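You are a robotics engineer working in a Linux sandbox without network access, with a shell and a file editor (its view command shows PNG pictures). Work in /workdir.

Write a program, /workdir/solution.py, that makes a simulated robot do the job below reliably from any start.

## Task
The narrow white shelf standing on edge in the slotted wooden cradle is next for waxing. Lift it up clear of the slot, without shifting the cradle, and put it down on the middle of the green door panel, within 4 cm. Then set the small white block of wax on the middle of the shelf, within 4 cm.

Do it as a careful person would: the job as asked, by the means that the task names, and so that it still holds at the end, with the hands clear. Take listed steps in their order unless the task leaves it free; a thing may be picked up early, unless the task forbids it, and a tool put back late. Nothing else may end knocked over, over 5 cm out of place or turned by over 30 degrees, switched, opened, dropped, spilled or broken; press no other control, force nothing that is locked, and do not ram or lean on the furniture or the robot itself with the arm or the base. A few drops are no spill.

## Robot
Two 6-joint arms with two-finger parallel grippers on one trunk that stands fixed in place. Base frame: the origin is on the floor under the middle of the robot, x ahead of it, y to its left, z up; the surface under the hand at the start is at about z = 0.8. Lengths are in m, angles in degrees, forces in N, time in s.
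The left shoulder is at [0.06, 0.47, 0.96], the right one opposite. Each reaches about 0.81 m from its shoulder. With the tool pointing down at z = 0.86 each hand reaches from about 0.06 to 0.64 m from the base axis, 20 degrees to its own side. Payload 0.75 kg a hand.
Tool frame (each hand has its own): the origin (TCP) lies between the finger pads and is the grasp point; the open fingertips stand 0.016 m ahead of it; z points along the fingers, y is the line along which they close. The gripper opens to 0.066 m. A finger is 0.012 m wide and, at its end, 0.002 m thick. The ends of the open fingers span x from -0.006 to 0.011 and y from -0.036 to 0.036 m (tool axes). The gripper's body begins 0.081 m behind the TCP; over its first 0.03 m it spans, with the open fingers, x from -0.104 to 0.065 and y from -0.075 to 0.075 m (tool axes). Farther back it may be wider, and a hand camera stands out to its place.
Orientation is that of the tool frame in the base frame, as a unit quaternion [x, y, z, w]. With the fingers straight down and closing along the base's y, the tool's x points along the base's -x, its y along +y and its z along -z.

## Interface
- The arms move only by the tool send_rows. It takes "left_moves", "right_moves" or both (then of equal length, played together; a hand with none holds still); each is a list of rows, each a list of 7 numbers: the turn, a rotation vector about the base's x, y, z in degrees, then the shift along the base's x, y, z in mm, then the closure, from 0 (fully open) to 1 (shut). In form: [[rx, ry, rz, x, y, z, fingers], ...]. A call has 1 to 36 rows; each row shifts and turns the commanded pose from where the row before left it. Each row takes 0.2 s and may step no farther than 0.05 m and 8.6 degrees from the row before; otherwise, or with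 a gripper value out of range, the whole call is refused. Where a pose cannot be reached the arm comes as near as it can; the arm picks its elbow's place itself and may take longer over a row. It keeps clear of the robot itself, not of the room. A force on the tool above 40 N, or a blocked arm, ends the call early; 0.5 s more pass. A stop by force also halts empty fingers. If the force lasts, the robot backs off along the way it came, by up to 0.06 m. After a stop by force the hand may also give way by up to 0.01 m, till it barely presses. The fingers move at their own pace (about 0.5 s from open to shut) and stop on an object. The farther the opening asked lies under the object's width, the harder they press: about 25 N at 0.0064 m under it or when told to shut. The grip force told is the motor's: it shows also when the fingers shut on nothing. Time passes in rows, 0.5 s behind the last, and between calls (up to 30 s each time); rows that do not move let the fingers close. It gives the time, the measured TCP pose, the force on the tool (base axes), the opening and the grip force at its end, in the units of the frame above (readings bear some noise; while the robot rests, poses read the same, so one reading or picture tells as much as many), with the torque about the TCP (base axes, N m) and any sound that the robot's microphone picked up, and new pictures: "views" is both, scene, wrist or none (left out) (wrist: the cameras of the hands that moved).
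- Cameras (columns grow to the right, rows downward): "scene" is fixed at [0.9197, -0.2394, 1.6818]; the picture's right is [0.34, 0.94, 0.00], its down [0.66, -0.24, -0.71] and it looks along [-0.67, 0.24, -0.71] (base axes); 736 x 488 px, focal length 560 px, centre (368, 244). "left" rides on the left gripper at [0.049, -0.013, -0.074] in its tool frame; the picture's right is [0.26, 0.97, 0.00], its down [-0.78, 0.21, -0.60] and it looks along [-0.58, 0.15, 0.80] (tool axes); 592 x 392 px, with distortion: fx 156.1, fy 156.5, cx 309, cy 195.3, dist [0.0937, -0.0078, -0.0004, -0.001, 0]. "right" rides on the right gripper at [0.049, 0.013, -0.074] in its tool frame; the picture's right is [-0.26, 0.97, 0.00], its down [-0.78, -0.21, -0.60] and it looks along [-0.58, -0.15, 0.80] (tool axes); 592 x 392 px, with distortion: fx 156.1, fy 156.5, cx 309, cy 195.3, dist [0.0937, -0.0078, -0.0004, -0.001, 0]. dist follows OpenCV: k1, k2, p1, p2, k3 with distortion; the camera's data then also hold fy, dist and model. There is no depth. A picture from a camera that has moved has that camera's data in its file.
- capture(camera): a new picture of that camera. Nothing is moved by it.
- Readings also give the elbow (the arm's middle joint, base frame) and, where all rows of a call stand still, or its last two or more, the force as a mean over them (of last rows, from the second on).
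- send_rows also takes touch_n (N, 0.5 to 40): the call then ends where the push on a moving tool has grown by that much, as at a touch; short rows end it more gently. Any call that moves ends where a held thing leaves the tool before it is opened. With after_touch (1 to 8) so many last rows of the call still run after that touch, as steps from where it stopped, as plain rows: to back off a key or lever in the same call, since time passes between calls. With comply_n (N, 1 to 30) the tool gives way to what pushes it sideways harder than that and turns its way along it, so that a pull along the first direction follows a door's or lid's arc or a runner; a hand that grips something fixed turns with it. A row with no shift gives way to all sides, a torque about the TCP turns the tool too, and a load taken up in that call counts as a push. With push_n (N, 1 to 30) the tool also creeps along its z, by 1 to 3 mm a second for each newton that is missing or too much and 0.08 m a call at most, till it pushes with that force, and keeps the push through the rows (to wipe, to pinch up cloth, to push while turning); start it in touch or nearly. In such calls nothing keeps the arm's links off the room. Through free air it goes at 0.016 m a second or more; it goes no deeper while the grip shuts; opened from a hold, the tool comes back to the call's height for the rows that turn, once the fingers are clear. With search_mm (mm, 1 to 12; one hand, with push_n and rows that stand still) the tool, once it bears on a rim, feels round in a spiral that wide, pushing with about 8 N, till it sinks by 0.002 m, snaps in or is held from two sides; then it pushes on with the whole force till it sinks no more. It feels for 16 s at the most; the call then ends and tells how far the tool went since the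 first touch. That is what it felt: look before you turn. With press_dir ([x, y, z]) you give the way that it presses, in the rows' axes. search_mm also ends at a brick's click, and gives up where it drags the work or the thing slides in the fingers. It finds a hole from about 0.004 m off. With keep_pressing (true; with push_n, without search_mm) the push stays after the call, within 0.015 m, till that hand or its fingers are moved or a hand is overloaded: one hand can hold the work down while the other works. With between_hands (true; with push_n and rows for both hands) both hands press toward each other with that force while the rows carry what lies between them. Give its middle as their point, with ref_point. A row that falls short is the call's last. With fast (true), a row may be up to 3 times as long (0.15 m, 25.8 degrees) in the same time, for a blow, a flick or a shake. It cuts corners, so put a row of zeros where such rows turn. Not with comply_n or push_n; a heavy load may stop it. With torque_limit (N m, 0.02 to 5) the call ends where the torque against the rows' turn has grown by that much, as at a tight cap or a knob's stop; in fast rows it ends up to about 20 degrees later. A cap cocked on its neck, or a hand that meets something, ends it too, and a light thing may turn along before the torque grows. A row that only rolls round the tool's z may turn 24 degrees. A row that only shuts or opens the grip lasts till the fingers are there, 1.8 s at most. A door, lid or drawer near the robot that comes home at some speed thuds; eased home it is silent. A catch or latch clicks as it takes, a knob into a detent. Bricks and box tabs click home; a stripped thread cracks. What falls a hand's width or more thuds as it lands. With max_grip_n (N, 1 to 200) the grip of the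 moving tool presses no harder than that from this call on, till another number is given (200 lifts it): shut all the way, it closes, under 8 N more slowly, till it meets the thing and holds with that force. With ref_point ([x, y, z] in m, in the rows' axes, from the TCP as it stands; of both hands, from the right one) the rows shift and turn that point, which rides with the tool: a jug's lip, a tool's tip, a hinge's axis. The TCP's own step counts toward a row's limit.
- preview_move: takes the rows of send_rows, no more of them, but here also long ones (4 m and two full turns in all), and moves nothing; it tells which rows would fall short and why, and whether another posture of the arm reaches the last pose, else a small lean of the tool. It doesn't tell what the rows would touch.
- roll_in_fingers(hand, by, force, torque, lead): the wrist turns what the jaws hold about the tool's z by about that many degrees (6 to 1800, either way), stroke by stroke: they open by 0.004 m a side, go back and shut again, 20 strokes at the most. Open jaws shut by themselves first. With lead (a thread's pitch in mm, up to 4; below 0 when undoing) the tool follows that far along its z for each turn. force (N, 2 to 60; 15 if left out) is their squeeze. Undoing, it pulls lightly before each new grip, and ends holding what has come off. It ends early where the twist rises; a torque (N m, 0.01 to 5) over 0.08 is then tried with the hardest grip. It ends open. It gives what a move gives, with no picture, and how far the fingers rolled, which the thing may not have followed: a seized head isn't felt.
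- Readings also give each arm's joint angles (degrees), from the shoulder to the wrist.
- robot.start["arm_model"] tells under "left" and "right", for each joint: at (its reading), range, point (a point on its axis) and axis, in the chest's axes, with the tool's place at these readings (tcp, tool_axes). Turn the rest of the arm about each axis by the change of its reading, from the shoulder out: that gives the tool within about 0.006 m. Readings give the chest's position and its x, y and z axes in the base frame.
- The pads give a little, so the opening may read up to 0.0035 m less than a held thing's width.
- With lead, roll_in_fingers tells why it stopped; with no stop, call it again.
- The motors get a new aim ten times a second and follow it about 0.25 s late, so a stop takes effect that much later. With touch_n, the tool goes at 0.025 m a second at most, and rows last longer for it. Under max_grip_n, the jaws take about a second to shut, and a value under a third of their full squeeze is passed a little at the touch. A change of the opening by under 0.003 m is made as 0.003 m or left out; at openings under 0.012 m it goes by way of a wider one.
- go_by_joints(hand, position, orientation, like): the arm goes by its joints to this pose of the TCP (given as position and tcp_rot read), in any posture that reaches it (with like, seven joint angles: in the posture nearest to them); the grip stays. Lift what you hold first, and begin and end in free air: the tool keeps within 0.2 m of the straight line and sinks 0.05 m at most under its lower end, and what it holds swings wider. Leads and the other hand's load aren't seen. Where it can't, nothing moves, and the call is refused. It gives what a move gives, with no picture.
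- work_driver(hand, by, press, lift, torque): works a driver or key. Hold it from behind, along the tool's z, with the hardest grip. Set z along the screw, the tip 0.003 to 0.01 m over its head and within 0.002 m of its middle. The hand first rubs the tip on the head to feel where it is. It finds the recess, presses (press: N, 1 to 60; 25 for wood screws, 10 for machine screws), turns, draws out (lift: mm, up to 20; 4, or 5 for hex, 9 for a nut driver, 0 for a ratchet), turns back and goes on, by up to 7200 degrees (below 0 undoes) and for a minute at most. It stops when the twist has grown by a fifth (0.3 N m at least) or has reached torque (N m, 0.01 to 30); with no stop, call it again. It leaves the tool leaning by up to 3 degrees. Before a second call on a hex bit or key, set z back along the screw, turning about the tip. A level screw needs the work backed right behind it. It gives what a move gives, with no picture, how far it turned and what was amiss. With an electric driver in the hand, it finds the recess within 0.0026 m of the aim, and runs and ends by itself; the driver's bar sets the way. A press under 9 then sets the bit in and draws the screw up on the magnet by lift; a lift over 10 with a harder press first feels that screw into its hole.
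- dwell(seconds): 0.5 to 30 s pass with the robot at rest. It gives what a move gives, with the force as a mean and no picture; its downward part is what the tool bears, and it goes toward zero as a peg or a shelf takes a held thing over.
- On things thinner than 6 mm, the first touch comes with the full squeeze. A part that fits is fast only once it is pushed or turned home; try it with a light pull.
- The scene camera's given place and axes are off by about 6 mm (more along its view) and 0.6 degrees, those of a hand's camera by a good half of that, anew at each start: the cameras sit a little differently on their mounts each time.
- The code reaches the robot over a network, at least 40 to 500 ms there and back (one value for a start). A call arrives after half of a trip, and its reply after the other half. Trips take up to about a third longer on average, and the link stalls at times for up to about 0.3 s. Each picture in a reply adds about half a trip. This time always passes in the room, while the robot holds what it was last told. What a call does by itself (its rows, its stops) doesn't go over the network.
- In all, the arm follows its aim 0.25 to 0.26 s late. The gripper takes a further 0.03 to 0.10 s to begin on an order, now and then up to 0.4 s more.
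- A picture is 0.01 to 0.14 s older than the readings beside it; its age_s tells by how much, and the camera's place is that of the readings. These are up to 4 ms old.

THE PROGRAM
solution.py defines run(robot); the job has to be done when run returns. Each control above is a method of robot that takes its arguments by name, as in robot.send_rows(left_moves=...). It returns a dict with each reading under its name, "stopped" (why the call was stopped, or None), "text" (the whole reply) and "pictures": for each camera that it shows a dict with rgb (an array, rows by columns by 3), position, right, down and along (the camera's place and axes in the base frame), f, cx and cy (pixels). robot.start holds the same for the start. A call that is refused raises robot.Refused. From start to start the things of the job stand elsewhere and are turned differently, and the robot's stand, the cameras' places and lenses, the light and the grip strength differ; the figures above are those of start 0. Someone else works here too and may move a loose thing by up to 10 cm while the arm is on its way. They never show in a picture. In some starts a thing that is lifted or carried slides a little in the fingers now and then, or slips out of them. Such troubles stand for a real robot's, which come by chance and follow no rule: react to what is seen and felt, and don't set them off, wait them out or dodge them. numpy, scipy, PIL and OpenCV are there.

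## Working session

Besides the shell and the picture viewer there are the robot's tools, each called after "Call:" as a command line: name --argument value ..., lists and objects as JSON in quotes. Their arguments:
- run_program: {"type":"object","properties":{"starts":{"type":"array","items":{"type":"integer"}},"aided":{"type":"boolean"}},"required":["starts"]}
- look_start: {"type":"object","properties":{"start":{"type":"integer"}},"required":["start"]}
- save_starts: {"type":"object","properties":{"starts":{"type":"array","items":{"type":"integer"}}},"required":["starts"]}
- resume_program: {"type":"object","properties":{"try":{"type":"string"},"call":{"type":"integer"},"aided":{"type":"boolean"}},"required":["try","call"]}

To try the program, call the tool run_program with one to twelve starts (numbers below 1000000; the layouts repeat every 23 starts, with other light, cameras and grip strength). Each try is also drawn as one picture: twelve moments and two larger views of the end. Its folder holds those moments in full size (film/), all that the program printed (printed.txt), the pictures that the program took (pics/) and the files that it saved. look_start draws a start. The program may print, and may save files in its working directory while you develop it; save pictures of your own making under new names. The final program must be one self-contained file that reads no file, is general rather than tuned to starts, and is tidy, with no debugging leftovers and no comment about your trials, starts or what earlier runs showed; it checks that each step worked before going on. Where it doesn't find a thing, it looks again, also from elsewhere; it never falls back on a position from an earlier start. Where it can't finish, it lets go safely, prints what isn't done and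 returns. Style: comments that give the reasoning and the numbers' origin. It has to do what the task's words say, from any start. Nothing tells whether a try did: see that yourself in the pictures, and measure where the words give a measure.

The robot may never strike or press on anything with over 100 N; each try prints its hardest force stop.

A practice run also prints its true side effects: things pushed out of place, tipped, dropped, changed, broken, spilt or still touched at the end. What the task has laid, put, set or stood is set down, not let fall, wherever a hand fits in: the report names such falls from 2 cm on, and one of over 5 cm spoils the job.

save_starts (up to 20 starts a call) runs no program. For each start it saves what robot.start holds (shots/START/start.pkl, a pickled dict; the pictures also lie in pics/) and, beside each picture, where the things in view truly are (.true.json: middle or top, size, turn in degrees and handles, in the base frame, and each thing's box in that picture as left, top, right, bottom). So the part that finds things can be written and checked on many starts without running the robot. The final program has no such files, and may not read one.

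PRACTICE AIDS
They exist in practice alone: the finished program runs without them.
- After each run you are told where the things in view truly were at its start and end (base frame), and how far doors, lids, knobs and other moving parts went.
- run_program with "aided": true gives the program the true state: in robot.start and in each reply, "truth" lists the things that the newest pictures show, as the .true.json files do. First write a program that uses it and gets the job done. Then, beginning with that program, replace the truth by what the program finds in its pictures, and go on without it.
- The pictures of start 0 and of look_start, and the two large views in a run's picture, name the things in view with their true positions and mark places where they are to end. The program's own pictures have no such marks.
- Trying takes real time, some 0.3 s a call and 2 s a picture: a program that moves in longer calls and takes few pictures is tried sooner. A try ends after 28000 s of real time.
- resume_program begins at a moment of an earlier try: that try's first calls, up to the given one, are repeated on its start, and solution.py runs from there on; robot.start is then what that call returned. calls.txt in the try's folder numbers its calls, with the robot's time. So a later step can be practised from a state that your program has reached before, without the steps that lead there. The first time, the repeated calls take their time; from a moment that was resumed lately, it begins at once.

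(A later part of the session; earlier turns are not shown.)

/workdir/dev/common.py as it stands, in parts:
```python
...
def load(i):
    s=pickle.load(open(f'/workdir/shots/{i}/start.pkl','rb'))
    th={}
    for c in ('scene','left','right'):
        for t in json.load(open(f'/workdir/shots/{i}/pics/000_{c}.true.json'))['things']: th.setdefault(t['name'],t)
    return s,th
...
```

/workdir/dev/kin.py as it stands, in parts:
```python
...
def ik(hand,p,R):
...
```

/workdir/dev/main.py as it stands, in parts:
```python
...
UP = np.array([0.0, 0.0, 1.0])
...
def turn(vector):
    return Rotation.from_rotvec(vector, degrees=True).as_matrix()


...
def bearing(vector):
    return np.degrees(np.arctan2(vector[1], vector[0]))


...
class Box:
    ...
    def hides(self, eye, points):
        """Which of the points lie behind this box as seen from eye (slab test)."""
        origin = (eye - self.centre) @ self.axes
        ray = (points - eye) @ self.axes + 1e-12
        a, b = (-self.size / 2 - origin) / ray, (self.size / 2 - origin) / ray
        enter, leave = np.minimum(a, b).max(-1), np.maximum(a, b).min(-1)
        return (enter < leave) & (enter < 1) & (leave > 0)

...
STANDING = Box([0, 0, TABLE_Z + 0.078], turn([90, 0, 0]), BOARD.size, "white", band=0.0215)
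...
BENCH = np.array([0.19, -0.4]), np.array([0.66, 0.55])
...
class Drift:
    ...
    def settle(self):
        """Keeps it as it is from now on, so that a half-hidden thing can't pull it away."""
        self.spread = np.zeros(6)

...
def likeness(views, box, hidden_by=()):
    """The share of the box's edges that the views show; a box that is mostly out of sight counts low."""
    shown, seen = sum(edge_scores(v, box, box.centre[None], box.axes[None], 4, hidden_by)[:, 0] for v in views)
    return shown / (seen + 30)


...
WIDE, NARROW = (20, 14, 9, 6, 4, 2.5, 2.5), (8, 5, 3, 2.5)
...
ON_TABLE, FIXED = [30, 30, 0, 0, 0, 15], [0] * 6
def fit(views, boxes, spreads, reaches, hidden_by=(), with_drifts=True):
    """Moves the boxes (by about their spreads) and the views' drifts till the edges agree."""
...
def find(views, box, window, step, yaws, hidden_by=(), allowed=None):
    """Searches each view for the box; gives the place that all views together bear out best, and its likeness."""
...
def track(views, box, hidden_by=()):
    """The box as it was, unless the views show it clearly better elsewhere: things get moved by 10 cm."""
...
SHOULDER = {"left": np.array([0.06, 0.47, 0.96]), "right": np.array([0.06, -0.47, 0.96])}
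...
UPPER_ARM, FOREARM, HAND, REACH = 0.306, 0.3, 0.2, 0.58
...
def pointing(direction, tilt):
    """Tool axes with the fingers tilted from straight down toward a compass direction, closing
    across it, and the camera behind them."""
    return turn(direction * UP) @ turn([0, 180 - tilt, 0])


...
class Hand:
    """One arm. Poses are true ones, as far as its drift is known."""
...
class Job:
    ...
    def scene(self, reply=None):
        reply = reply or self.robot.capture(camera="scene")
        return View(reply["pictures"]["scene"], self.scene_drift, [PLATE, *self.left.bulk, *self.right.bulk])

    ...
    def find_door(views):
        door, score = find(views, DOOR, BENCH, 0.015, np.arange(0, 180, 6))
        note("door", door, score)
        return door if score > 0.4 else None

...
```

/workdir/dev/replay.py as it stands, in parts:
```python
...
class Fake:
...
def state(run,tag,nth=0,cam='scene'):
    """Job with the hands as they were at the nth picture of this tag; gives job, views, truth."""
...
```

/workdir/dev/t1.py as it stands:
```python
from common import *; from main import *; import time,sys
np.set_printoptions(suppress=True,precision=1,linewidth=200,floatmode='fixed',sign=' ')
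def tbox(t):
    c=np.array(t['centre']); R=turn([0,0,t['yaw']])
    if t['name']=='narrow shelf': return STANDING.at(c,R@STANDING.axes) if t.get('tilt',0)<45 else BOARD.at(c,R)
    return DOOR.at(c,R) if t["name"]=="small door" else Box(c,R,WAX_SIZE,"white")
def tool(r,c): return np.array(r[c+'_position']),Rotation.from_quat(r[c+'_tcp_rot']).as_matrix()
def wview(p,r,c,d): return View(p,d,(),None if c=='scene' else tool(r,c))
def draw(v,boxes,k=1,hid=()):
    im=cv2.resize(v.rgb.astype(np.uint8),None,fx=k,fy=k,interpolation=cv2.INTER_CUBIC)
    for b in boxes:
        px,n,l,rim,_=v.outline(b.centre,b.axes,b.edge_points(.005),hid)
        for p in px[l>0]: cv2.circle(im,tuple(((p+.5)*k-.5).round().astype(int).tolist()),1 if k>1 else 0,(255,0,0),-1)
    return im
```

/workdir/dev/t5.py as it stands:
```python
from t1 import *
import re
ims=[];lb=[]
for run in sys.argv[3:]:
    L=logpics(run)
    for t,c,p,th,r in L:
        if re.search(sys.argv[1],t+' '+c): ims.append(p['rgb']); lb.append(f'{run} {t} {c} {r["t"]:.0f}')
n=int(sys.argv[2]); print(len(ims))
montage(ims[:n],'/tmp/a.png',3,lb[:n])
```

```bash
cd /workdir && d=$(ls -d runs/009*6 | head -1); echo $d; ls $d; grep -v '^        #' $d/my.txt | cut -c1-260; cat dev/t2.py dev/t4.py
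```

```text
runs/009_start6
calls.txt
film
film.png
log.pkl
my.txt
pics
printed.txt
solution.py
door <0.311 -0.105 0.808 y95.3 t0.0,0.0> 0.6851
      T2 shelf[0.48, 0.251, 0.878, -90.0, 0] door[0.316, -0.121, 0.808, 95.0, 0] wax[0.426, 0.094, 0.812, 122.0, 0] cradle[0.48, 0.251, 0.83, -90.0, 0]
track <0.311 -0.105 0.808 y95.3 t0.0,0.0> 0.6977 <0.313 -0.124 0.808 y95.3 t0.0,0.0> 0.5057
watch <0.314 -0.120 0.808 y95.2 t0.0,0.0> (0.5038, 0.928) [-0.2 2.4 0.7 0.1 -0.2 -0.0] [0.0 -0.8 0.7 2.5 0.5 2.3]
shelf <0.478 0.266 0.878 y89.9 t0.0,90.0> 0.4963
track <0.478 0.266 0.878 y89.9 t0.0,90.0> 0.36 <0.497 0.243 0.878 y89.6 t0.0,90.0> 0.4402
wrist shelf <0.488 0.246 0.878 y90.8 t0.0,90.0> 0.6969
near shelf <0.484 0.250 0.878 y89.9 t0.0,90.0> 0.8939 0.002084 [0.0 0.0 1.0 2.0 0.3 -0.8]
near shelf <0.484 0.250 0.878 y89.9 t0.0,90.0> 0.4855 0.002003 [-0.0 0.0 0.9 1.9 0.2 -0.9]
at shelf 0.0005473
lift 0.003216
      T30 shelf[0.305, -0.117, 0.943, -86.0, 58] cradle[0.483, 0.251, 0.83, -90.0, 0]
track <0.314 -0.120 0.808 y95.2 t0.0,0.0> 0.7055 <0.314 -0.120 0.808 y95.1 t0.0,0.0> 0.7043
held <0.314 -0.120 0.808 y95.2 t0.0,0.0> <0.301 -0.113 0.938 y93.3 t1.6,28.2> 0.66 0.7055 [-3.8 29.1 6.4] [4.9 0.8 0.4]
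lower 0.001471
      T38 shelf[0.315, -0.125, 0.881, -84.0, 51]
      T39 shelf[0.315, -0.126, 0.881, -84.0, 51]
track <0.314 -0.120 0.808 y95.2 t0.0,0.0> 0.6876 <0.314 -0.120 0.808 y95.0 t0.0,0.0> 0.6891
held <0.314 -0.120 0.808 y95.2 t0.0,0.0> <0.312 -0.120 0.873 y95.4 t0.5,36.8> 0.746 0.6876 [-5.6 34.0 7.7] [3.2 1.0 -0.1]
lower 0.000448
      T52 shelf[0.316, -0.126, 0.824, -84.0, 90]
flat <0.313 -0.126 0.824 y95.7 t0.0,0.0> 0.7826
track <0.314 -0.120 0.808 y95.2 t0.0,0.0> 0.7199 <0.314 -0.121 0.808 y94.8 t0.0,0.0> 0.7178
measured <0.314 -0.120 0.808 y95.2 t0.0,0.0> <0.313 -0.126 0.824 y95.7 t0.0,0.0> 0.006158 0.7199
wax plain ((0.05162, <0.284 -0.081 0.844 y7.8 t0.0,0.0>), (-0.01829, <0.286 -0.089 0.851 y6.9 t0.0,0.0>), (-0.03936, <0.279 -0.114 0.856 y98.5 t0.0,0.0>))
wax white ((0.5014, <0.216 -0.307 0.812 y90.4 t0.0,0.0>), (0.2834, <0.260 0.017 0.819 y4.5 t0.0,0.0>), (0.2291, <0.218 -0.312 0.824 y90.6 t0.0,0.0>))
plan right 360.4 0 True
wrist wax 0.11 <0.213 -0.279 0.812 y88.7 t0.0,0.0> 0.132
track <0.313 -0.126 0.824 y95.7 t0.0,0.0> 0.4584 <0.312 -0.126 0.824 y95.7 t0.0,0.0> 0.4572
track <0.314 -0.120 0.808 y95.2 t0.0,0.0> 0.3821 <0.315 -0.171 0.808 y93.4 t0.0,0.0> 0.4047
watch <0.314 -0.120 0.808 y95.2 t0.0,0.0> (0.3821, 0.8663) [-0.2 2.4 0.7 0.1 -0.2 -0.0] [-0.1 -1.4 -1.8 2.8 0.4 2.3]
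flat <0.313 -0.126 0.824 y95.9 t0.0,0.0> 0.788
measured <0.314 -0.120 0.808 y95.2 t0.0,0.0> <0.313 -0.126 0.824 y95.9 t0.0,0.0> 0.005885 0.7318
wax plain ((0.04965, <0.286 -0.093 0.844 y6.6 t0.0,0.0>), (-0.02283, <0.287 -0.091 0.851 y8.9 t0.0,0.0>), (-0.03254, <0.286 -0.112 0.856 y8.6 t0.0,0.0>))
wax white ((0.4123, <0.218 -0.314 0.812 y89.2 t0.0,0.0>), (0.2822, <0.217 -0.315 0.819 y86.9 t0.0,0.0>), (0.2558, <0.229 -0.330 0.824 y16.6 t0.0,0.0>))
wax white ((0.254, <0.247 -0.269 0.828 y9.2 t0.0,0.0>), (0.212, <0.379 -0.041 0.835 y86.0 t0.0,0.0>), (0.1711, <0.226 -0.028 0.840 y103.5 t0.0,0.0>))
wax plain ((0, None), (-0.08, None), (-0.08, None))
wax white ((0.1261, <0.254 0.050 0.812 y30.9 t0.0,0.0>), (0.2777, <0.261 0.043 0.819 y4.2 t0.0,0.0>), (0.2771, <0.255 0.054 0.824 y3.4 t0.0,0.0>))
wax white ((0.1944, <0.214 0.020 0.828 y15.0 t0.0,0.0>), (0.1256, <0.217 0.025 0.835 y7.4 t0.0,0.0>), (0.08497, <0.214 0.026 0.840 y15.0 t0.0,0.0>))
wax plain ((0, None), (-0.08, None), (-0.08, None))
wax white ((0.4504, <0.215 0.483 0.812 y89.1 t0.0,0.0>), (0.2283, <0.213 0.469 0.819 y90.2 t0.0,0.0>), (0.2123, <0.214 0.479 0.824 y129.2 t0.0,0.0>))
plan left 359.1 25 True
wrist wax 0.11 <0.218 0.443 0.812 y91.4 t0.0,0.0> 0.1322
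track <0.313 -0.126 0.824 y95.9 t0.0,0.0> 0.4386 <0.312 -0.126 0.824 y95.6 t0.0,0.0> 0.4366
track <0.314 -0.120 0.808 y95.2 t0.0,0.0> 0.3648 <0.316 -0.159 0.808 y94.1 t0.0,0.0> 0.42
watch <0.314 -0.120 0.808 y95.2 t0.0,0.0> (0.3648, 0.8687) [-0.2 2.4 0.7 0.1 -0.2 -0.0] [0.0 -1.2 -1.7 2.7 0.5 2.4]
flat <0.313 -0.126 0.824 y95.9 t0.0,0.0> 0.7836
measured <0.314 -0.120 0.808 y95.2 t0.0,0.0> <0.313 -0.126 0.824 y95.9 t0.0,0.0> 0.00604 0.7316
wax plain ((0.05853, <0.284 -0.082 0.844 y6.2 t0.0,0.0>), (-0.01753, <0.286 -0.082 0.851 y5.9 t0.0,0.0>), (-0.02294, <0.285 -0.105 0.856 y6.1 t0.0,0.0>))
wax white ((0.4797, <0.217 -0.313 0.812 y89.9 t0.0,0.0>), (0.3035, <0.227 -0.331 0.819 y-2.2 t0.0,0.0>), (0.3129, <0.226 -0.332 0.824 y-2.2 t0.0,0.0>))
plan right 359.9 0 True
wrist wax 0.11 <0.215 -0.288 0.812 y82.7 t0.0,0.0> 0.127
track <0.313 -0.126 0.824 y95.9 t0.0,0.0> 0.4392 <0.312 -0.126 0.824 y95.6 t0.0,0.0> 0.438
track <0.314 -0.120 0.808 y95.2 t0.0,0.0> 0.3639 <0.316 -0.158 0.808 y94.1 t0.0,0.0> 0.4215
watch <0.314 -0.120 0.808 y95.2 t0.0,0.0> (0.3639, 0.8699) [-0.2 2.4 0.7 0.1 -0.2 -0.0] [0.2 -1.5 -1.9 2.8 0.4 2.4]
flat <0.313 -0.126 0.824 y95.9 t0.0,0.0> 0.7843
measured <0.314 -0.120 0.808 y95.2 t0.0,0.0> <0.313 -0.126 0.824 y95.9 t0.0,0.0> 0.005904 0.7328
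wax plain ((0.06565, <0.285 -0.085 0.844 y7.1 t0.0,0.0>), (-0.01626, <0.288 -0.100 0.851 y8.4 t0.0,0.0>), (-0.03064, <0.280 -0.115 0.856 y96.9 t0.0,0.0>))
wax white ((0.4232, <0.218 -0.313 0.812 y89.4 t0.0,0.0>), (0.2789, <0.217 -0.314 0.819 y86.5 t0.0,0.0>), (0.2984, <0.226 -0.330 0.824 y162.9 t0.0,0.0>))
wax white ((0.3055, <0.400 -0.247 0.828 y97.9 t0.0,0.0>), (0.2072, <0.378 -0.039 0.835 y84.8 t0.0,0.0>), (0.1635, <0.226 -0.028 0.840 y102.2 t0.0,0.0>))
wax plain ((0, None), (-0.08, None), (-0.08, None))
wax white ((0.1065, <0.234 0.269 0.812 y113.2 t0.0,0.0>), (0.2767, <0.261 0.043 0.819 y4.0 t0.0,0.0>), (0.2725, <0.255 0.054 0.824 y3.4 t0.0,0.0>))
wax white ((0, None), (-0.08, None), (-0.08, None))
wax plain ((0, None), (-0.08, None), (-0.08, None))
wax white ((0.4254, <0.215 0.485 0.812 y89.5 t0.0,0.0>), (0.1945, <0.221 0.100 0.819 y45.6 t0.0,0.0>), (0.2374, <0.234 0.044 0.824 y73.9 t0.0,0.0>))
wax white ((0, None), (-0.08, None), (-0.08, None))
wax plain ((0.08188, <0.280 -0.082 0.844 y105.0 t0.0,0.0>), (-0.02941, <0.273 -0.104 0.851 y97.5 t0.0,0.0>), (-0.03729, <0.264 -0.021 0.856 y96.9 t0.0,0.0>))
wax white ((0.4365, <0.209 0.220 0.812 y3.1 t0.0,0.0>), (0.3179, <0.211 0.206 0.819 y3.3 t0.0,0.0>), (0.281, <0.216 0.198 0.824 y2.7 t0.0,0.0>))
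wax white ((0.2338, <0.398 -0.236 0.828 y36.6 t0.0,0.0>), (0.0868, <0.243 -0.253 0.835 y3.3 t0.0,0.0>), (0.1281, <0.391 -0.210 0.840 y136.7 t0.0,0.0>))
wax plain ((0, None), (-0.08, None), (-0.08, None))
wax white ((0.7115, <0.416 0.095 0.812 y122.6 t0.0,0.0>), (0.4678, <0.410 0.096 0.819 y119.6 t0.0,0.0>), (0.4773, <0.407 0.094 0.824 y120.8 t0.0,0.0>))
plan left 392.6 25 True
wrist wax 0.11 <0.418 0.095 0.812 y123.4 t0.0,0.0> 0.7108
   fitted <0.419 0.095 0.812 y123.6 t0.0,0.0> 0.7246 [-0.0 -0.0 2.3 -0.4 0.2 -0.0]
wrist wax 0.06 <0.420 0.095 0.812 y123.6 t0.0,0.0> 0.7169
   fitted <0.421 0.095 0.812 y124.6 t0.0,0.0> 0.7207 [-0.0 -0.0 3.7 -1.2 -0.1 0.6]
wrist wax 0.03 <0.422 0.096 0.812 y125.2 t0.0,0.0> 0.6891
   fitted <0.423 0.096 0.812 y125.2 t0.0,0.0> 0.6619 [-0.0 -0.0 4.0 -0.9 -0.5 1.0]
at wax 0.001301
set 0.00227 5
set 0.004626 12.6
      T147 shelf[0.315, -0.125, 0.824, -84.0, 90] wax[0.313, -0.123, 0.844, 22.0, 0]
track <0.313 -0.126 0.824 y95.9 t0.0,0.0> 0.4505 <0.312 -0.125 0.824 y95.7 t0.0,0.0> 0.4613
track <0.314 -0.120 0.808 y95.2 t0.0,0.0> 0.3818 <0.315 -0.149 0.808 y93.9 t0.0,0.0> 0.455
watch <0.314 -0.120 0.808 y95.2 t0.0,0.0> (0.3818, 0.8574) [-0.2 2.4 0.7 0.1 -0.2 -0.0] [0.7 -1.3 -2.8 3.0 0.3 2.5]
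flat <0.312 -0.124 0.824 y95.9 t0.0,0.0> 0.7876
measured <0.314 -0.120 0.808 y95.2 t0.0,0.0> <0.312 -0.124 0.824 y95.9 t0.0,0.0> 0.004749 0.7258
wax plain ((0.5846, <0.311 -0.124 0.844 y19.3 t0.0,0.0>), (0.4224, <0.318 -0.163 0.851 y7.4 t0.0,0.0>), (0.3636, <0.320 -0.171 0.856 y45.2 t0.0,0.0>))
from t1 import *
for i in range(40):
    s,th=load(i); v=View(s['pictures']['scene'],Drift(6,.6)); o=f'{i:2}'
    for n,M,step,ya in(('narrow shelf',STANDING,.01,4),('small door',DOOR,.015,6),('wax block',Box([0,0,.812],LEVEL,WAX_SIZE,"white"),.006,15)):
        t0=time.time()
        T=tbox(th[n]); S=tbox(th['narrow shelf']); hid=[*cradle_of(S),S] if n=='wax block' else []
        f,sc=find([v],M,BENCH,step,np.arange(0,180,ya),hid)
        f2,sc2=find([v],M,BENCH,step,np.arange(0,180,ya),hid,lambda c:np.linalg.norm(c-T.centre,axis=1)>(.05 if n=='wax block' else .17))
        o+=f' | {(f.centre-T.centre)[:2]*1000} {wrap(f.yaw-T.yaw,180):5.1f} sc {sc:.2f} 2nd {sc2:.2f} {time.time()-t0:.1f}s'
        if n=='wax block' and f2: o+=str(f2.centre[:2]*100)
    print(o,flush=True)
from t1 import *
import kin
print(SHELF_GRIP[1].round(2), kin.grip(np.zeros(3),np.array([1,0,0.]),np.array([0,1,0.]),25)[1].round(2),sep='\n')
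for i in range(23):
    s,th=load(i); S,D,W=(tbox(th[n]) for n in('narrow shelf','small door','wax block'))
    obs=[PLATE,*cradle_of(S)]
    t0=time.time(); L=plan_laying(D,obs); p,R=carried(L.sloped,SHELF_GRIP)
    q,d=kin.ik('left',p+[0,0,.05],R)
    room=[min(clearance(x,R,[o]) for x in (p,*L.way_out(p)))*1000 for o in obs]
    goal=L.flat.centre+UP*.008
    n,g,t,re=plan_wax(W,goal,obs+[D,L.flat])
    print(i,'dir %.0f side %d off %.0f cost %.1f'%(wrap(L.direction),L.side,L.offset*1000,L.cost(D,obs)),'d %.3f'%d,None if q is None else q.astype(int),np.array(room),'minx %.3f'%(L.flat.centre[0]-L.flat.extent[0]),'| wax',n,'%.0f'%wrap(g),'wide' if abs(wrap(g-W.yaw,180))>45 else '',t,re,'%.0f'%(1000*clearance(wax_grip_point(W),pointing(g,t),obs+[D,L.flat])),'%.1fs'%(time.time()-t0))
```

```bash
cd /workdir/dev && python3 - <<'E'
from t1 import *
for i in range(23):
    s,th=load(i); print(i,[ (n.split()[-1],th[n]['centre'][:2],th[n].get('yaw')) for n in ('narrow shelf','small door','wax block')])
E
python3 t5.py 'measure|watch|locate' 12 009_start6
```

```text
0 [('shelf', [0.48, 0.311], -90.0), ('door', [0.345, -0.039], -90.0), ('block', [0.278, 0.306], 39.0)]
1 [('shelf', [0.53, 0.18], -90.0), ('door', [0.395, -0.17], -90.0), ('block', [0.366, 0.064], -94.0)]
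2 [('shelf', [0.48, 0.143], -90.0), ('door', [0.345, -0.207], -90.0), ('block', [0.366, 0.104], 52.0)]
3 [('shelf', [0.48, 0.217], -90.0), ('door', [0.347, -0.052], 175.0), ('block', [0.323, 0.227], -121.0)]
4 [('shelf', [0.478, 0.22], -90.0), ('door', [0.343, -0.13], -90.0), ('block', [0.343, 0.192], 33.0)]
5 [('shelf', [0.48, 0.132], -90.0), ('door', [0.345, -0.218], -90.0), ('block', [0.334, 0.085], -15.0)]
6 [('shelf', [0.48, 0.251], -90.0), ('door', [0.316, -0.121], 95.0), ('block', [0.426, 0.094], 122.0)]
7 [('shelf', [0.48, 0.235], -90.0), ('door', [0.345, -0.115], -90.0), ('block', [0.366, 0.104], 92.0)]
8 [('shelf', [0.53, 0.243], -90.0), ('door', [0.395, -0.107], -90.0), ('block', [0.364, 0.103], 177.0)]
9 [('shelf', [0.48, 0.23], -90.0), ('door', [0.352, -0.03], -1.0), ('block', [0.359, 0.215], 19.0)]
10 [('shelf', [0.48, 0.261], -90.0), ('door', [0.345, -0.089], -90.0), ('block', [0.37, 0.143], -160.0)]
11 [('shelf', [0.48, 0.231], -90.0), ('door', [0.345, -0.119], -90.0), ('block', [0.349, 0.249], 27.0)]
12 [('shelf', [0.489, 0.22], -90.0), ('door', [0.424, -0.037], 175.0), ('block', [0.36, 0.117], -97.0)]
13 [('shelf', [0.43, 0.12], -90.0), ('door', [0.295, -0.23], -90.0), ('block', [0.337, -0.026], 166.0)]
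14 [('shelf', [0.44, 0.12], -90.0), ('door', [0.305, -0.23], -90.0), ('block', [0.295, 0.05], -111.0)]
15 [('shelf', [0.48, 0.187], -90.0), ('door', [0.345, -0.163], -90.0), ('block', [0.322, 0.141], 171.0)]
16 [('shelf', [0.53, 0.278], -90.0), ('door', [0.395, -0.072], -90.0), ('block', [0.387, 0.324], 28.0)]
17 [('shelf', [0.48, 0.199], -90.0), ('door', [0.345, -0.151], -90.0), ('block', [0.283, 0.108], -84.0)]
18 [('shelf', [0.48, 0.18], -90.0), ('door', [0.345, -0.17], -90.0), ('block', [0.372, 0.184], -49.0)]
19 [('shelf', [0.48, 0.13], -90.0), ('door', [0.345, -0.22], -90.0), ('block', [0.353, 0.094], 71.0)]
20 [('shelf', [0.48, 0.155], -90.0), ('door', [0.326, -0.129], 88.0), ('block', [0.35, 0.162], 149.0)]
21 [('shelf', [0.48, 0.272], -90.0), ('door', [0.297, -0.012], 92.0), ('block', [0.262, 0.186], -162.0)]
22 [('shelf', [0.48, 0.151], -90.0), ('door', [0.324, -0.161], 91.0), ('block', [0.255, 0.087], 46.0)]
18
```

View /tmp/a.png

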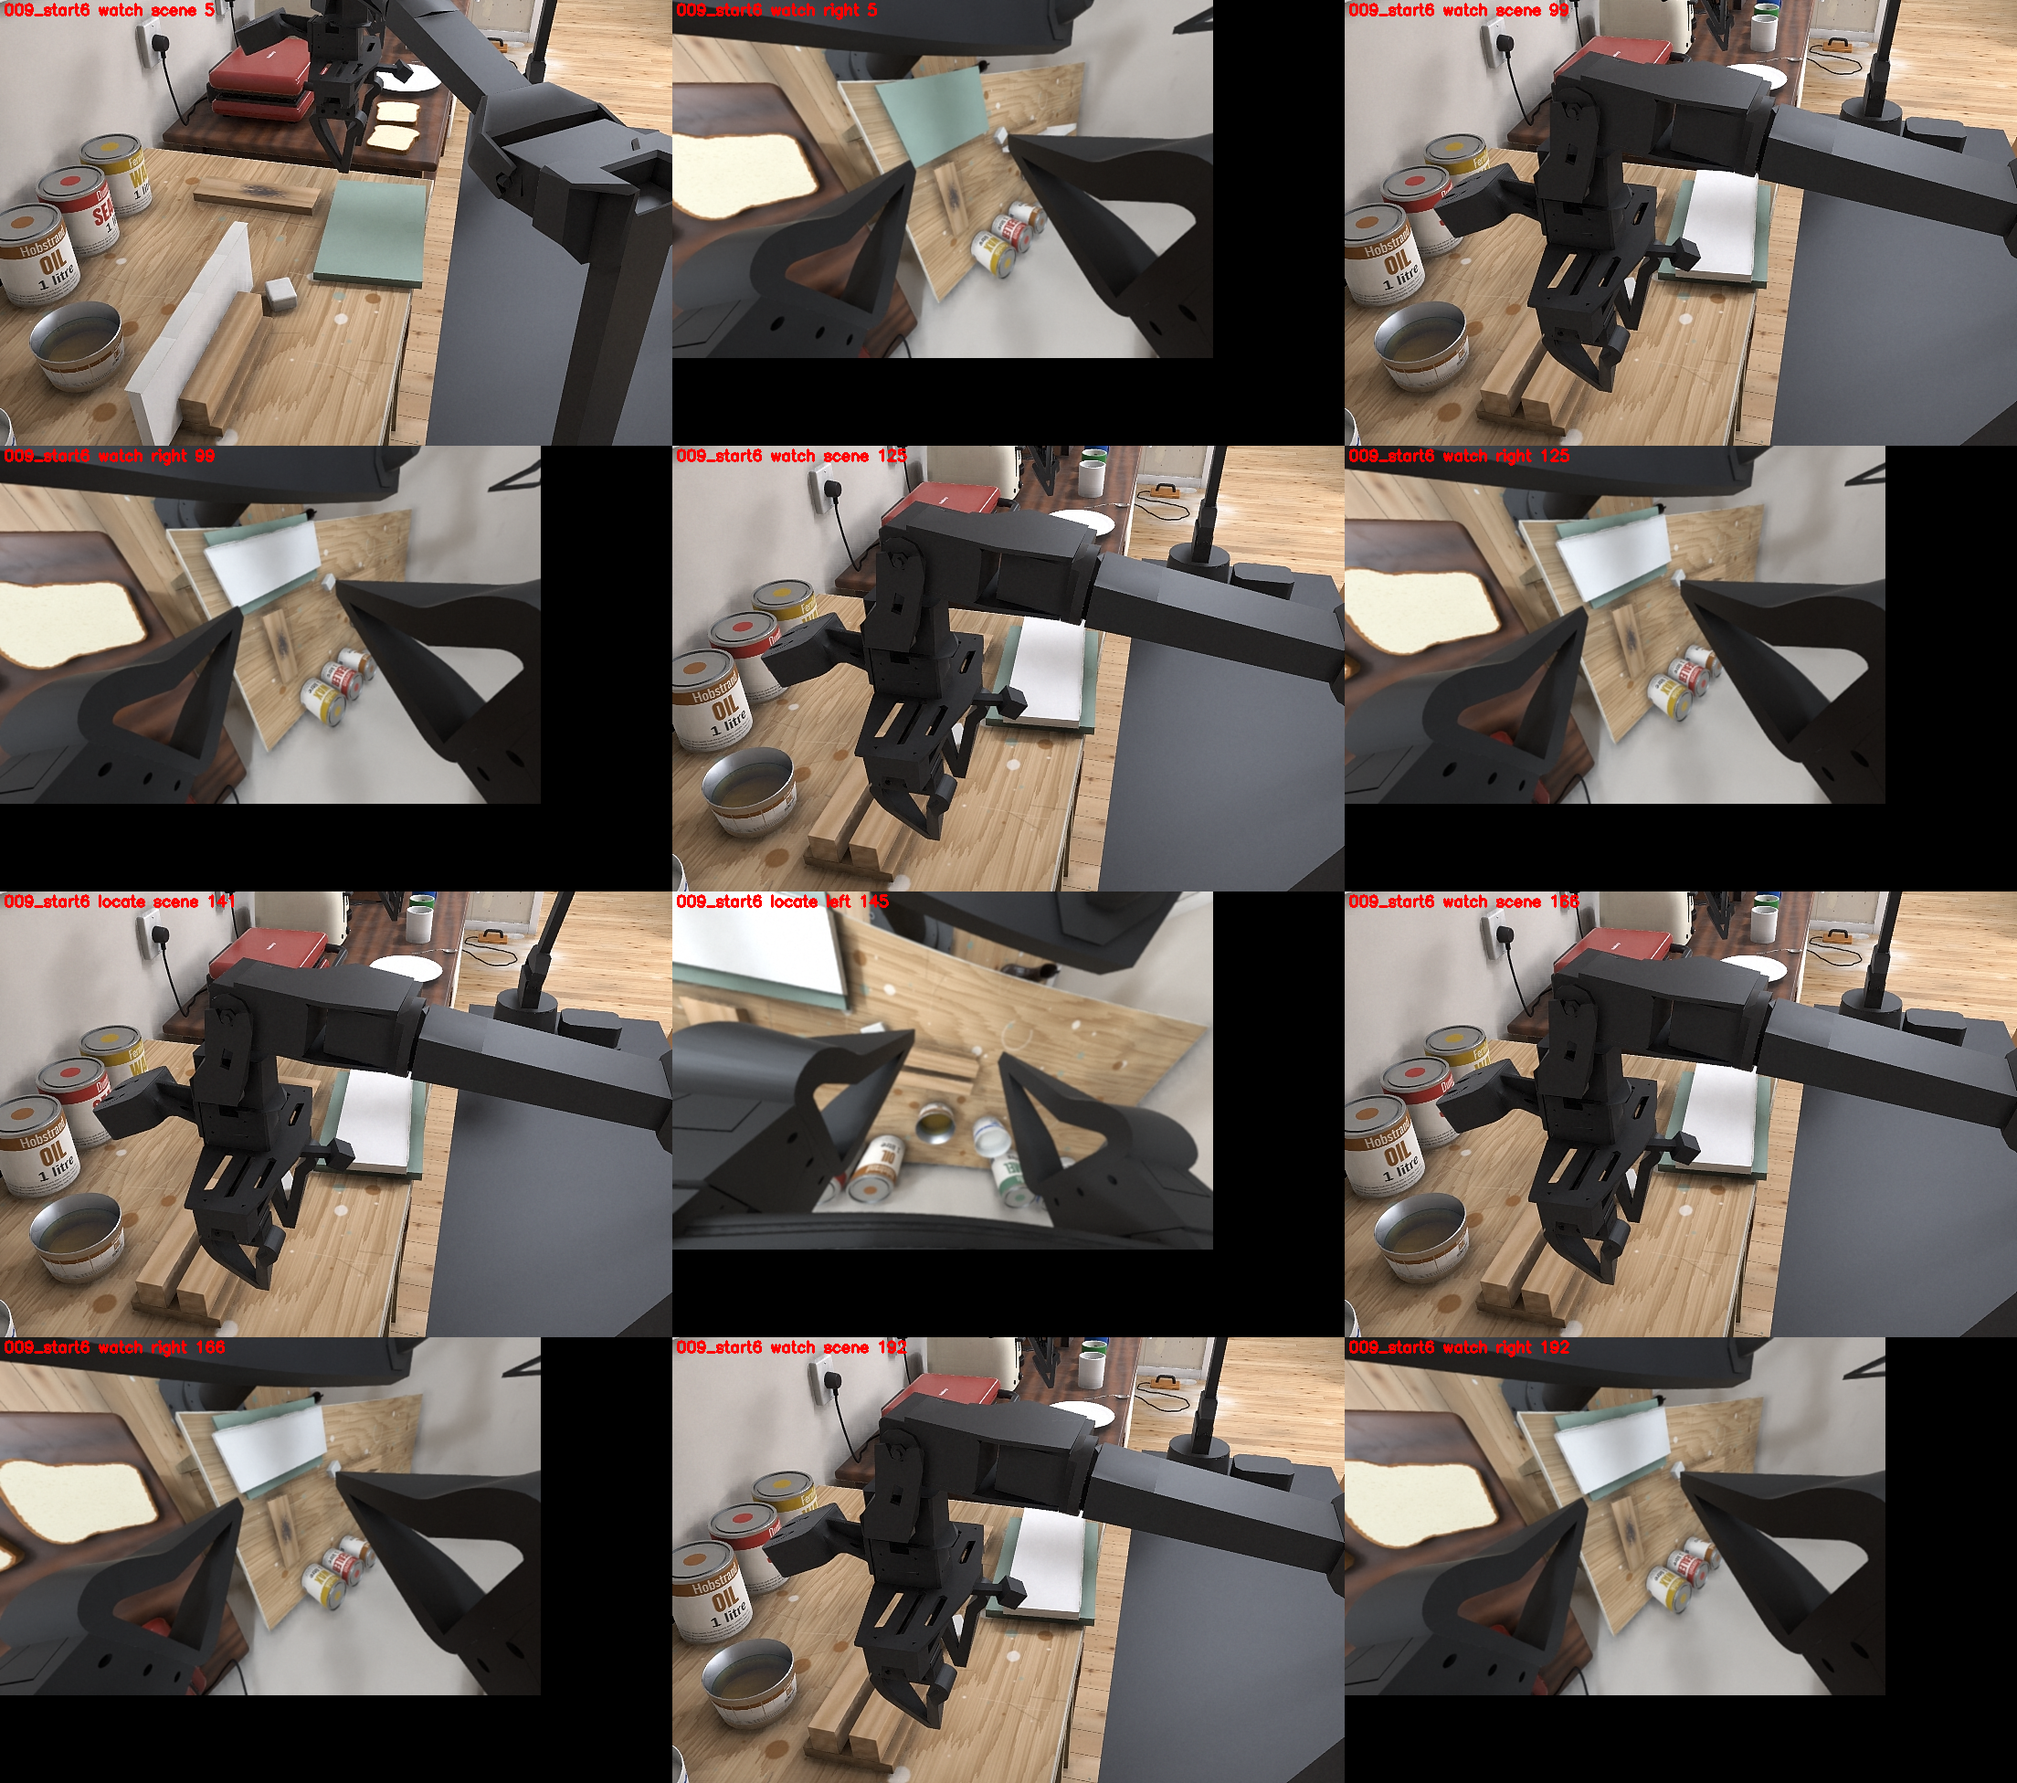

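```bash
cd /workdir/dev && python3 - <<'E'
from t1 import *
np.set_printoptions(precision=2)
for i in range(40):
    s,th=load(i); p=s['pictures']['scene']; print(i,np.array(p['position']),np.array(p['along']),round(p['f']),np.array(s['left_position']),np.array(s['right_position']))
E
cat kin.py
```

```text
0 [ 0.92 -0.24  1.68] [-0.67  0.24 -0.71] 560 [ 0.38  0.44  1.14] [ 0.40 -0.47  1.04]
1 [ 0.53  0.51  1.65] [-0.17 -0.54 -0.83] 502 [ 0.30  0.19  1.10] [ 0.29 -0.05  1.06]
2 [-0.12  0.64  1.84] [ 0.40 -0.37 -0.84] 626 [ 0.30  0.75  1.05] [ 0.28 -0.08  1.06]
3 [ 0.90 -0.07  1.47] [-0.71  0.24 -0.66] 670 [ 0.28  0.22  1.14] [ 0.29 -0.01  1.06]
4 [-0.34  0.40  1.42] [ 0.77 -0.42 -0.48] 670 [ 0.38  0.37  1.10] [ 0.29 -0.01  1.05]
5 [ 0.73 -0.55  1.50] [-0.50  0.59 -0.64] 636 [ 0.32  0.16  1.06] [ 0.28 -0.08  1.06]
6 [ 0.17  0.78  1.45] [ 0.19 -0.79 -0.58] 670 [ 0.30  0.19  1.14] [ 0.28 -0.06  1.08]
7 [ 0.82 -0.76  1.66] [-0.41  0.69 -0.60] 670 [ 0.42  0.39  1.10] [ 0.29 -0.03  1.06]
8 [ 0.89  0.14  1.63] [-0.65 -0.03 -0.76] 670 [ 0.29  0.21  1.15] [ 0.28 -0.06  1.06]
9 [ 0.89 -0.26  1.89] [-0.47  0.35 -0.81] 670 [ 0.27  0.22  1.14] [ 0.29  0.00  1.06]
10 [ 0.68 -0.41  1.54] [-0.46  0.55 -0.70] 666 [ 0.28  0.21  1.13] [ 0.29 -0.03  1.05]
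11 [-0.14  0.40  1.63] [ 0.51 -0.42 -0.75] 670 [ 0.37  0.34  1.06] [ 0.29  0.00  1.05]
12 [ 0.67 -0.30  1.57] [-0.43  0.48 -0.77] 670 [ 0.32  0.27  1.12] [ 0.29 -0.03  1.05]
13 [-0.23 -0.45  1.56] [ 0.58  0.46 -0.68] 539 [ 0.32  0.14  1.06] [ 0.32 -0.16  1.06]
14 [ 0.29 -0.61  1.62] [-0.04  0.62 -0.79] 494 [ 0.36  0.21  1.06] [ 0.28 -0.08  1.06]
15 [ 0.85  0.10  1.62] [-0.66 -0.04 -0.75] 670 [ 0.37  0.27  1.06] [ 0.28 -0.07  1.08]
16 [ 0.62 -0.35  1.64] [-0.36  0.51 -0.78] 551 [ 0.30  0.34  1.18] [ 0.29 -0.01  1.06]
17 [ 0.68 -0.40  1.60] [-0.45  0.49 -0.75] 667 [ 0.35  0.23  1.06] [ 0.28 -0.06  1.08]
18 [ 0.81 -0.45  1.46] [-0.59  0.54 -0.60] 670 [ 0.36  0.22  1.06] [ 0.29 -0.05  1.08]
19 [ 0.82 -0.23  1.62] [-0.61  0.27 -0.75] 670 [ 0.36  0.22  1.06] [ 0.27 -0.10  1.06]
20 [ 0.84 -0.64  1.78] [-0.43  0.57 -0.70] 670 [ 0.29  0.21  1.14] [ 0.29 -0.05  1.06]
21 [-0.26  0.27  1.75] [ 0.59 -0.23 -0.78] 670 [ 0.35  0.34  1.14] [ 0.40 -0.47  1.04]
22 [ 0.70 -0.21  1.69] [-0.49  0.31 -0.82] 670 [ 0.30  0.19  1.10] [ 0.27 -0.09  1.06]
23 [ 0.49  0.81  1.49] [-0.15 -0.76 -0.64] 545 [ 0.32  0.49  1.09] [ 0.40 -0.47  1.04]
24 [ 0.44 -0.60  1.57] [-0.13  0.67 -0.73] 514 [ 0.36  0.21  1.06] [ 0.28 -0.07  1.06]
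25 [ 0.63 -0.47  1.62] [-0.39  0.50 -0.77] 623 [ 0.31  0.18  1.12] [ 0.28 -0.08  1.06]
26 [-0.16  0.41  1.60] [ 0.59 -0.38 -0.71] 670 [ 0.42  0.41  1.09] [ 0.29  0.00  1.06]
27 [ 0.81  0.08  1.65] [-0.61  0.01 -0.79] 670 [ 0.29  0.30  1.15] [ 0.29 -0.05  1.06]
28 [ 0.81 -0.25  1.62] [-0.59  0.30 -0.75] 670 [ 0.30  0.19  1.10] [ 0.27 -0.11  1.09]
29 [ 0.51 -0.40  1.68] [-0.26  0.48 -0.83] 622 [ 0.34  0.24  1.09] [ 0.29 -0.02  1.06]
30 [ 0.56 -0.68  1.88] [-0.19  0.60 -0.78] 670 [ 0.40  0.34  1.08] [ 0.29 -0.02  1.06]
31 [ 0.85 -0.37  1.49] [-0.58  0.52 -0.63] 670 [ 0.30  0.20  1.12] [ 0.29 -0.01  1.05]
32 [ 0.83 -0.18  1.50] [-0.63  0.36 -0.68] 670 [ 0.31  0.28  1.15] [ 0.29 -0.01  1.05]
33 [ 0.70 -0.43  1.51] [-0.49  0.58 -0.66] 626 [ 0.29  0.30  1.16] [ 0.29 -0.04  1.05]
34 [ 0.83 -0.50  1.60] [-0.54  0.54 -0.65] 670 [ 0.33  0.26  1.10] [ 0.40 -0.47  1.04]
35 [ 0.81 -0.74  1.56] [-0.43  0.74 -0.52] 670 [ 0.34  0.24  1.08] [ 0.29 -0.01  1.05]
36 [ 0.73 -0.57  1.44] [-0.54  0.61 -0.57] 642 [ 0.27  0.10  1.06] [ 0.32 -0.16  1.11]
37 [ 0.80 -0.51  1.43] [-0.62  0.56 -0.55] 670 [ 0.32  0.15  1.06] [ 0.28 -0.08  1.06]
38 [ 0.78 -0.32  1.59] [-0.56  0.41 -0.72] 670 [ 0.36  0.21  1.06] [ 0.28 -0.08  1.08]
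39 [ 0.90 -0.48  1.60] [-0.55  0.56 -0.61] 670 [ 0.28  0.31  1.17] [ 0.40 -0.47  1.04]
import numpy as np
from scipy.spatial.transform import Rotation as Rot
Z=np.array([0,0,1.])
SH={'left':np.array([.06,.47,.96]),'right':np.array([.06,-.47,.96])}
def ik(hand,p,R):
    w=p-0.1997*R[:,2]-SH[hand]; d=np.linalg.norm(w)
    a,b=.3059,.3
    if d>a+b: return None,d
    yaw=np.arctan2(w[1],w[0]); el=np.arctan2(np.hypot(*w[:2]),w[2])
    up=el-np.arccos((a*a+d*d-b*b)/(2*a*d)); fo=el+np.arccos((b*b+d*d-a*a)/(2*b*d))
    F=Rot.from_euler('ZY',[yaw,fo]).as_matrix()
    e=Rot.from_matrix(F.T@R).as_euler('ZYZ',degrees=True)
    return np.r_[np.degrees([yaw,up-np.radians(11.22),fo-up+np.radians(11.22)]),e].round(0),d
def hd(a): return np.array([np.cos(np.radians(a)),np.sin(np.radians(a)),0])
def grip(c,u,w,al,depth=.018):
    ca,sa=np.cos(np.radians(al)),np.sin(np.radians(al))
    z=-ca*w-sa*u;x=ca*u-sa*w
    return c+(0.06-depth)*w,np.c_[x,np.cross(z,x),z]
def ikx(hand,p,R):
    w=p-0.1997*R[:,2]-SH[hand]; d=np.linalg.norm(w)
    a,b=.3059,.3
    yaw=np.arctan2(w[1],w[0]); el=np.arctan2(np.hypot(*w[:2]),w[2])
    up=el-np.arccos((a*a+d*d-b*b)/(2*a*d)); fo=el+np.arccos((b*b+d*d-a*a)/(2*b*d))
    F=Rot.from_euler('ZY',[yaw,fo]).as_matrix()
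    e=Rot.from_matrix(F.T@R).as_euler('ZYZ',degrees=True)
    return np.r_[np.degrees([yaw,up-np.radians(11.22),fo-up+np.radians(11.22)]),e]
def jac(hand,q):
    q=np.radians(q); up=q[1]+np.radians(11.22); fo=q[1]+q[2]
    R0=Rot.from_euler('Z',q[0]).as_matrix(); y=R0[:,1]
    el=SH[hand]+.3059*Rot.from_euler('ZY',[q[0],up]).as_matrix()[:,2]
    F=Rot.from_euler('ZY',[q[0],fo]).as_matrix(); w=el+.3*F[:,2]
    F5=F@Rot.from_euler('Z',q[3]).as_matrix(); R=F@Rot.from_euler('ZYZ',q[3:]).as_matrix(); p=w+.1997*R[:,2]
    ax=[Z,y,y,F[:,2],F5[:,1],R[:,2]]; pt=[SH[hand],SH[hand],el,w,w,w]
    return np.array([np.r_[np.cross(a,p-o),a] for a,o in zip(ax,pt)]).T,p,R
```

```bash
cd /workdir/dev && cat > t14.py <<'E'
from t1 import *
import kin
np.set_printoptions(precision=2)
def bulk(name,p,R):
    w=p-HAND*R[:,2]-SHOULDER[name]; d=np.linalg.norm(w)
    dip=np.arccos(min(1,(FOREARM**2+d*d-UPPER_ARM**2)/(2*FOREARM*d)))
    F=turn(bearing(w)*UP)@turn([0,np.degrees(np.arccos(w[2]/d)+dip),0]); el=p-HAND*R[:,2]-FOREARM*F[:,2]
    h=Hand.__new__(Hand); h.told=(p,R); h.elbow=el; h.width=.066; h.name=name
    return h.bulk,el
x,y=np.mgrid[.24:.46:.01,-.35:.38:.01]; P=np.column_stack([x.ravel(),y.ravel(),np.full(x.size,.81)])
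eyes=[np.array(load(i)[0]['pictures']['scene']['position']) for i in range(40)]
for p,d,t in [((.3,.46,1.1),0,0),((.22,.48,1.1),0,0),((.2,.56,1.1),30,0),((.2,.48,1.0),0,0),((.26,.48,1.0),0,20),((.16,.62,1.05),56,0),((.06,.66,1.05),90,0),((.42,.5,1.1),0,10),((.14,.3,1.05),-60,0),((.3,.62,1.08),30,0),((.45,.48,1.08),0,30)]:
    p=np.array(p);R=pointing(d,t);B,el=bulk('left',p,R)
    fr=np.array([np.any([b.hides(e,P) for b in B],0).mean() for e in eyes])
    print(p,d,t,kin.ik('left',p,R)[0],el,{i:round(f,2) for i,f in enumerate(fr) if f>0.01})
E
python3 t14.py; python3 - <<'E'
import pickle
s=pickle.load(open('/workdir/shots/0/start.pkl','rb'));print(s['arm_model']['left'])
E
```

```text
[ 0.30  0.46  1.10] 0 0 [ -2.00 -22.00 104.00   0.00  98.00  -2.00] [ 0.00  0.47  1.26] {1: np.float64(0.04), 2: np.float64(0.19), 6: np.float64(0.67), 23: np.float64(0.32)}
[ 0.22  0.48  1.10] 0 0 [  4.00 -37.00 115.00   0.00 102.00   4.00] [-0.07  0.46  1.24] {2: np.float64(0.2), 6: np.float64(0.83)}
[ 0.20  0.56  1.10] 30 0 [ 33.00 -36.00 114.00   0.00 102.00   3.00] [-0.05  0.40  1.24] {2: np.float64(0.1), 4: np.float64(0.05), 6: np.float64(1.0)}
[ 0.20  0.48  1.00] 0 0 [  4.00 -43.00 137.00  -0.00  86.00   4.00] [-0.10  0.46  1.22] {2: np.float64(0.15), 6: np.float64(0.68)}
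[ 0.26  0.48  1.00] 0 20 [  4.00 -44.00 140.00  -2.00  65.00   5.00] [-0.11  0.46  1.22] {2: np.float64(0.14), 6: np.float64(0.63)}
[ 0.16  0.62  1.05] 56 0 [ 56.00 -34.00 123.00  -0.00  92.00   0.00] [-0.01  0.37  1.24] {2: np.float64(0.03), 4: np.float64(0.04), 6: np.float64(0.33), 11: np.float64(0.01), 26: np.float64(0.06)}
[ 0.06  0.66  1.05] 90 0 [ 90.00 -32.00 121.00  -0.00  91.00   0.00] [ 0.06  0.36  1.25] {2: np.float64(0.07), 4: np.float64(0.03), 11: np.float64(0.15), 26: np.float64(0.24)}
[ 0.42  0.50  1.10] 0 10 [ 5.00 -6.00 90.00 -1.00 86.00  5.00] [ 0.09  0.47  1.26] {1: np.float64(0.05), 2: np.float64(0.16), 6: np.float64(0.45), 23: np.float64(0.86)}
[ 0.14  0.30  1.05] -60 0 [-65.00 -33.00 122.00   0.00  91.00  -5.00] [ 0.01  0.57  1.24] {2: np.float64(0.46), 4: np.float64(0.09), 6: np.float64(0.06), 11: np.float64(0.44), 21: np.float64(0.28), 26: np.float64(0.42)}
[ 0.30  0.62  1.08] 30 0 [ 32.00 -14.00 102.00   0.00  93.00   2.00] [ 0.05  0.46  1.27] {2: np.float64(0.08), 6: np.float64(0.94), 23: np.float64(0.01)}
[ 0.45  0.48  1.08] 0 30 [  2.00 -13.00 105.00  -1.00  58.00   2.00] [ 0.05  0.47  1.27] {1: np.float64(0.07), 2: np.float64(0.16), 6: np.float64(0.52), 23: np.float64(0.9)}
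{'at': [5.09, -5.47, 0.0, 81.89, -0.01, 104.22, 4.99], 'range': [[-175.0, 175.0], [-104.0, 70.0], [0.0, 0.0], [2.0, 178.0], [-175.0, 175.0], [-105.0, 126.0], [-175.0, 175.0]], 'point': [[0.06, 0.47, -0.048], [0.06, 0.47, 0.0], [0.06, 0.47, 0.0], [0.0906, 0.4673, 0.3043], [0.2842, 0.45, 0.3513], [0.381, 0.4414, 0.3747], [0.3799, 0.4416, 0.27]], 'axis': [[0.0, 0.0, -1.0], [0.0886, 0.9961, 0.0], [0.0, 0.0, 0.0], [0.0886, 0.9961, 0.0], [-0.9682, 0.0862, -0.2348], [0.0886, 0.9961, 0.0002], [0.0111, -0.0012, 0.9999]], 'slides': [False, False, False, False, False, False, False], 'tcp': [0.3789, 0.4417, 0.175], 'tool_axes': [[-0.9999, 0.0007, 0.0103], [0.0008, 1.0, 0.0012], [-0.0103, 0.0012, -0.9999]]}
```

```bash
cd /workdir/dev && cat > t15.py <<'E'
from replay import *
import glob,os
for run in sorted(glob.glob('/workdir/runs/00[89]*')):
    run=os.path.basename(run); o=run[4:].ljust(8)
    for mode in (0,1):
        J,V,th=state(run,'watch',0)
        door=J.find_door([J.scene(J.robot.start)]) if 0 else None
        h=J.right.told; 
        r=Fake(run); J0=Job(r); J0.scene_drift=J.scene_drift; door=J0.find_door([J0.scene(r.start)])
        door=track(V[:1],door)
        if mode==0: d,=fit(V,[door],[ON_TABLE],WIDE)
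        else:
            fit(V[1:],[door],[FIXED],WIDE); d,=fit(V,[door],[ON_TABLE],NARROW[2:]*2)
        T=tbox(th['small door']); S=tbox(th['narrow shelf']); J.scene_drift.settle(); s,sc=find(V[:1],STANDING,BENCH,.01,np.arange(0,180,4))
        o+=f' | door {(d.centre-T.centre)[:2]*1000} {likeness(V[:1],d):.2f} {likeness(V[1:],d):.2f} shelf {(s.centre-S.centre)[:2]*1000} {sc:.2f}'
    print(o,flush=True)
E
python3 t15.py
```

```text
start21  | door [ 0.4  4.1] 0.89 0.93 shelf [ 0.9  4.6] 0.48 | door [ 0.4  4.1] 0.89 0.93 shelf [ 1.0  4.6] 0.48
start3   | door [ 6.0 -3.5] 0.94 0.89 shelf [ 5.5 -3.4] 0.45 | door [ 6.0 -3.4] 0.94 0.89 shelf [ 5.5 -3.4] 0.45
start0   | door [ 6.0  2.0] 0.91 0.92 shelf [ 6.9  1.5] 0.52 | door [ 6.1  2.1] 0.91 0.92 shelf [ 7.0  1.6] 0.52
start10  | door [ 4.1  2.7] 0.88 0.94 shelf [ 4.5  2.5] 0.57 | door [ 5.0  6.9] 0.88 0.92 shelf [ 5.3  7.1] 0.57
start12  | door [-0.7  3.1] 0.92 0.90 shelf [ 1.3  1.8] 0.55 | door [-0.7  3.1] 0.92 0.90 shelf [ 1.3  1.7] 0.55
start14  | door [ 2.8 -0.8] 0.91 0.93 shelf [ 4.7 -0.9] 0.63 | door [ 2.9 -0.6] 0.91 0.93 shelf [ 4.8 -0.7] 0.63
start15  | door [ 2.0 -4.3] 0.88 0.92 shelf [ 1.0 -3.1] 0.46 | door [ 1.9 -4.3] 0.88 0.92 shelf [ 1.0 -3.1] 0.46
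start18  | door [-4.5 -0.8] 0.92 0.93 shelf [-8.6  0.2] 0.45 | door [-2.4  5.0] 0.92 0.85 shelf [-5.9  5.9] 0.44
start22  | door [ 5.6  4.9] 0.94 0.91 shelf [ 5.9  4.1] 0.48 | door [ 5.5  5.0] 0.94 0.91 shelf [ 5.8  4.2] 0.48
start4   | door [ 2.5  0.6] 0.83 0.94 shelf [-0.8  3.4] 0.49 | door [ 2.4  1.9] 0.80 0.94 shelf [ 1.2  2.0] 0.49
start5   | door [ 1.7  2.4] 0.94 0.94 shelf [ 4.2  1.2] 0.55 | door [ 1.7  2.4] 0.94 0.94 shelf [ 4.2  1.2] 0.55
start6   | door [-1.7  1.0] 0.50 0.93 shelf [-1.9 15.3] 0.50 | door [-2.6  9.2] 0.73 0.81 shelf [-1.9  9.6] 0.50
start7   | door [-0.1  0.3] 0.88 0.92 shelf [ 1.5 -0.9] 0.56 | door [ 0.2  0.4] 0.88 0.92 shelf [ 1.7 -0.6] 0.56
start9   | door [ 7.8  2.4] 0.94 0.92 shelf [ 7.5  2.8] 0.50 | door [ 7.7  2.4] 0.94 0.92 shelf [ 7.4  2.8] 0.50
```

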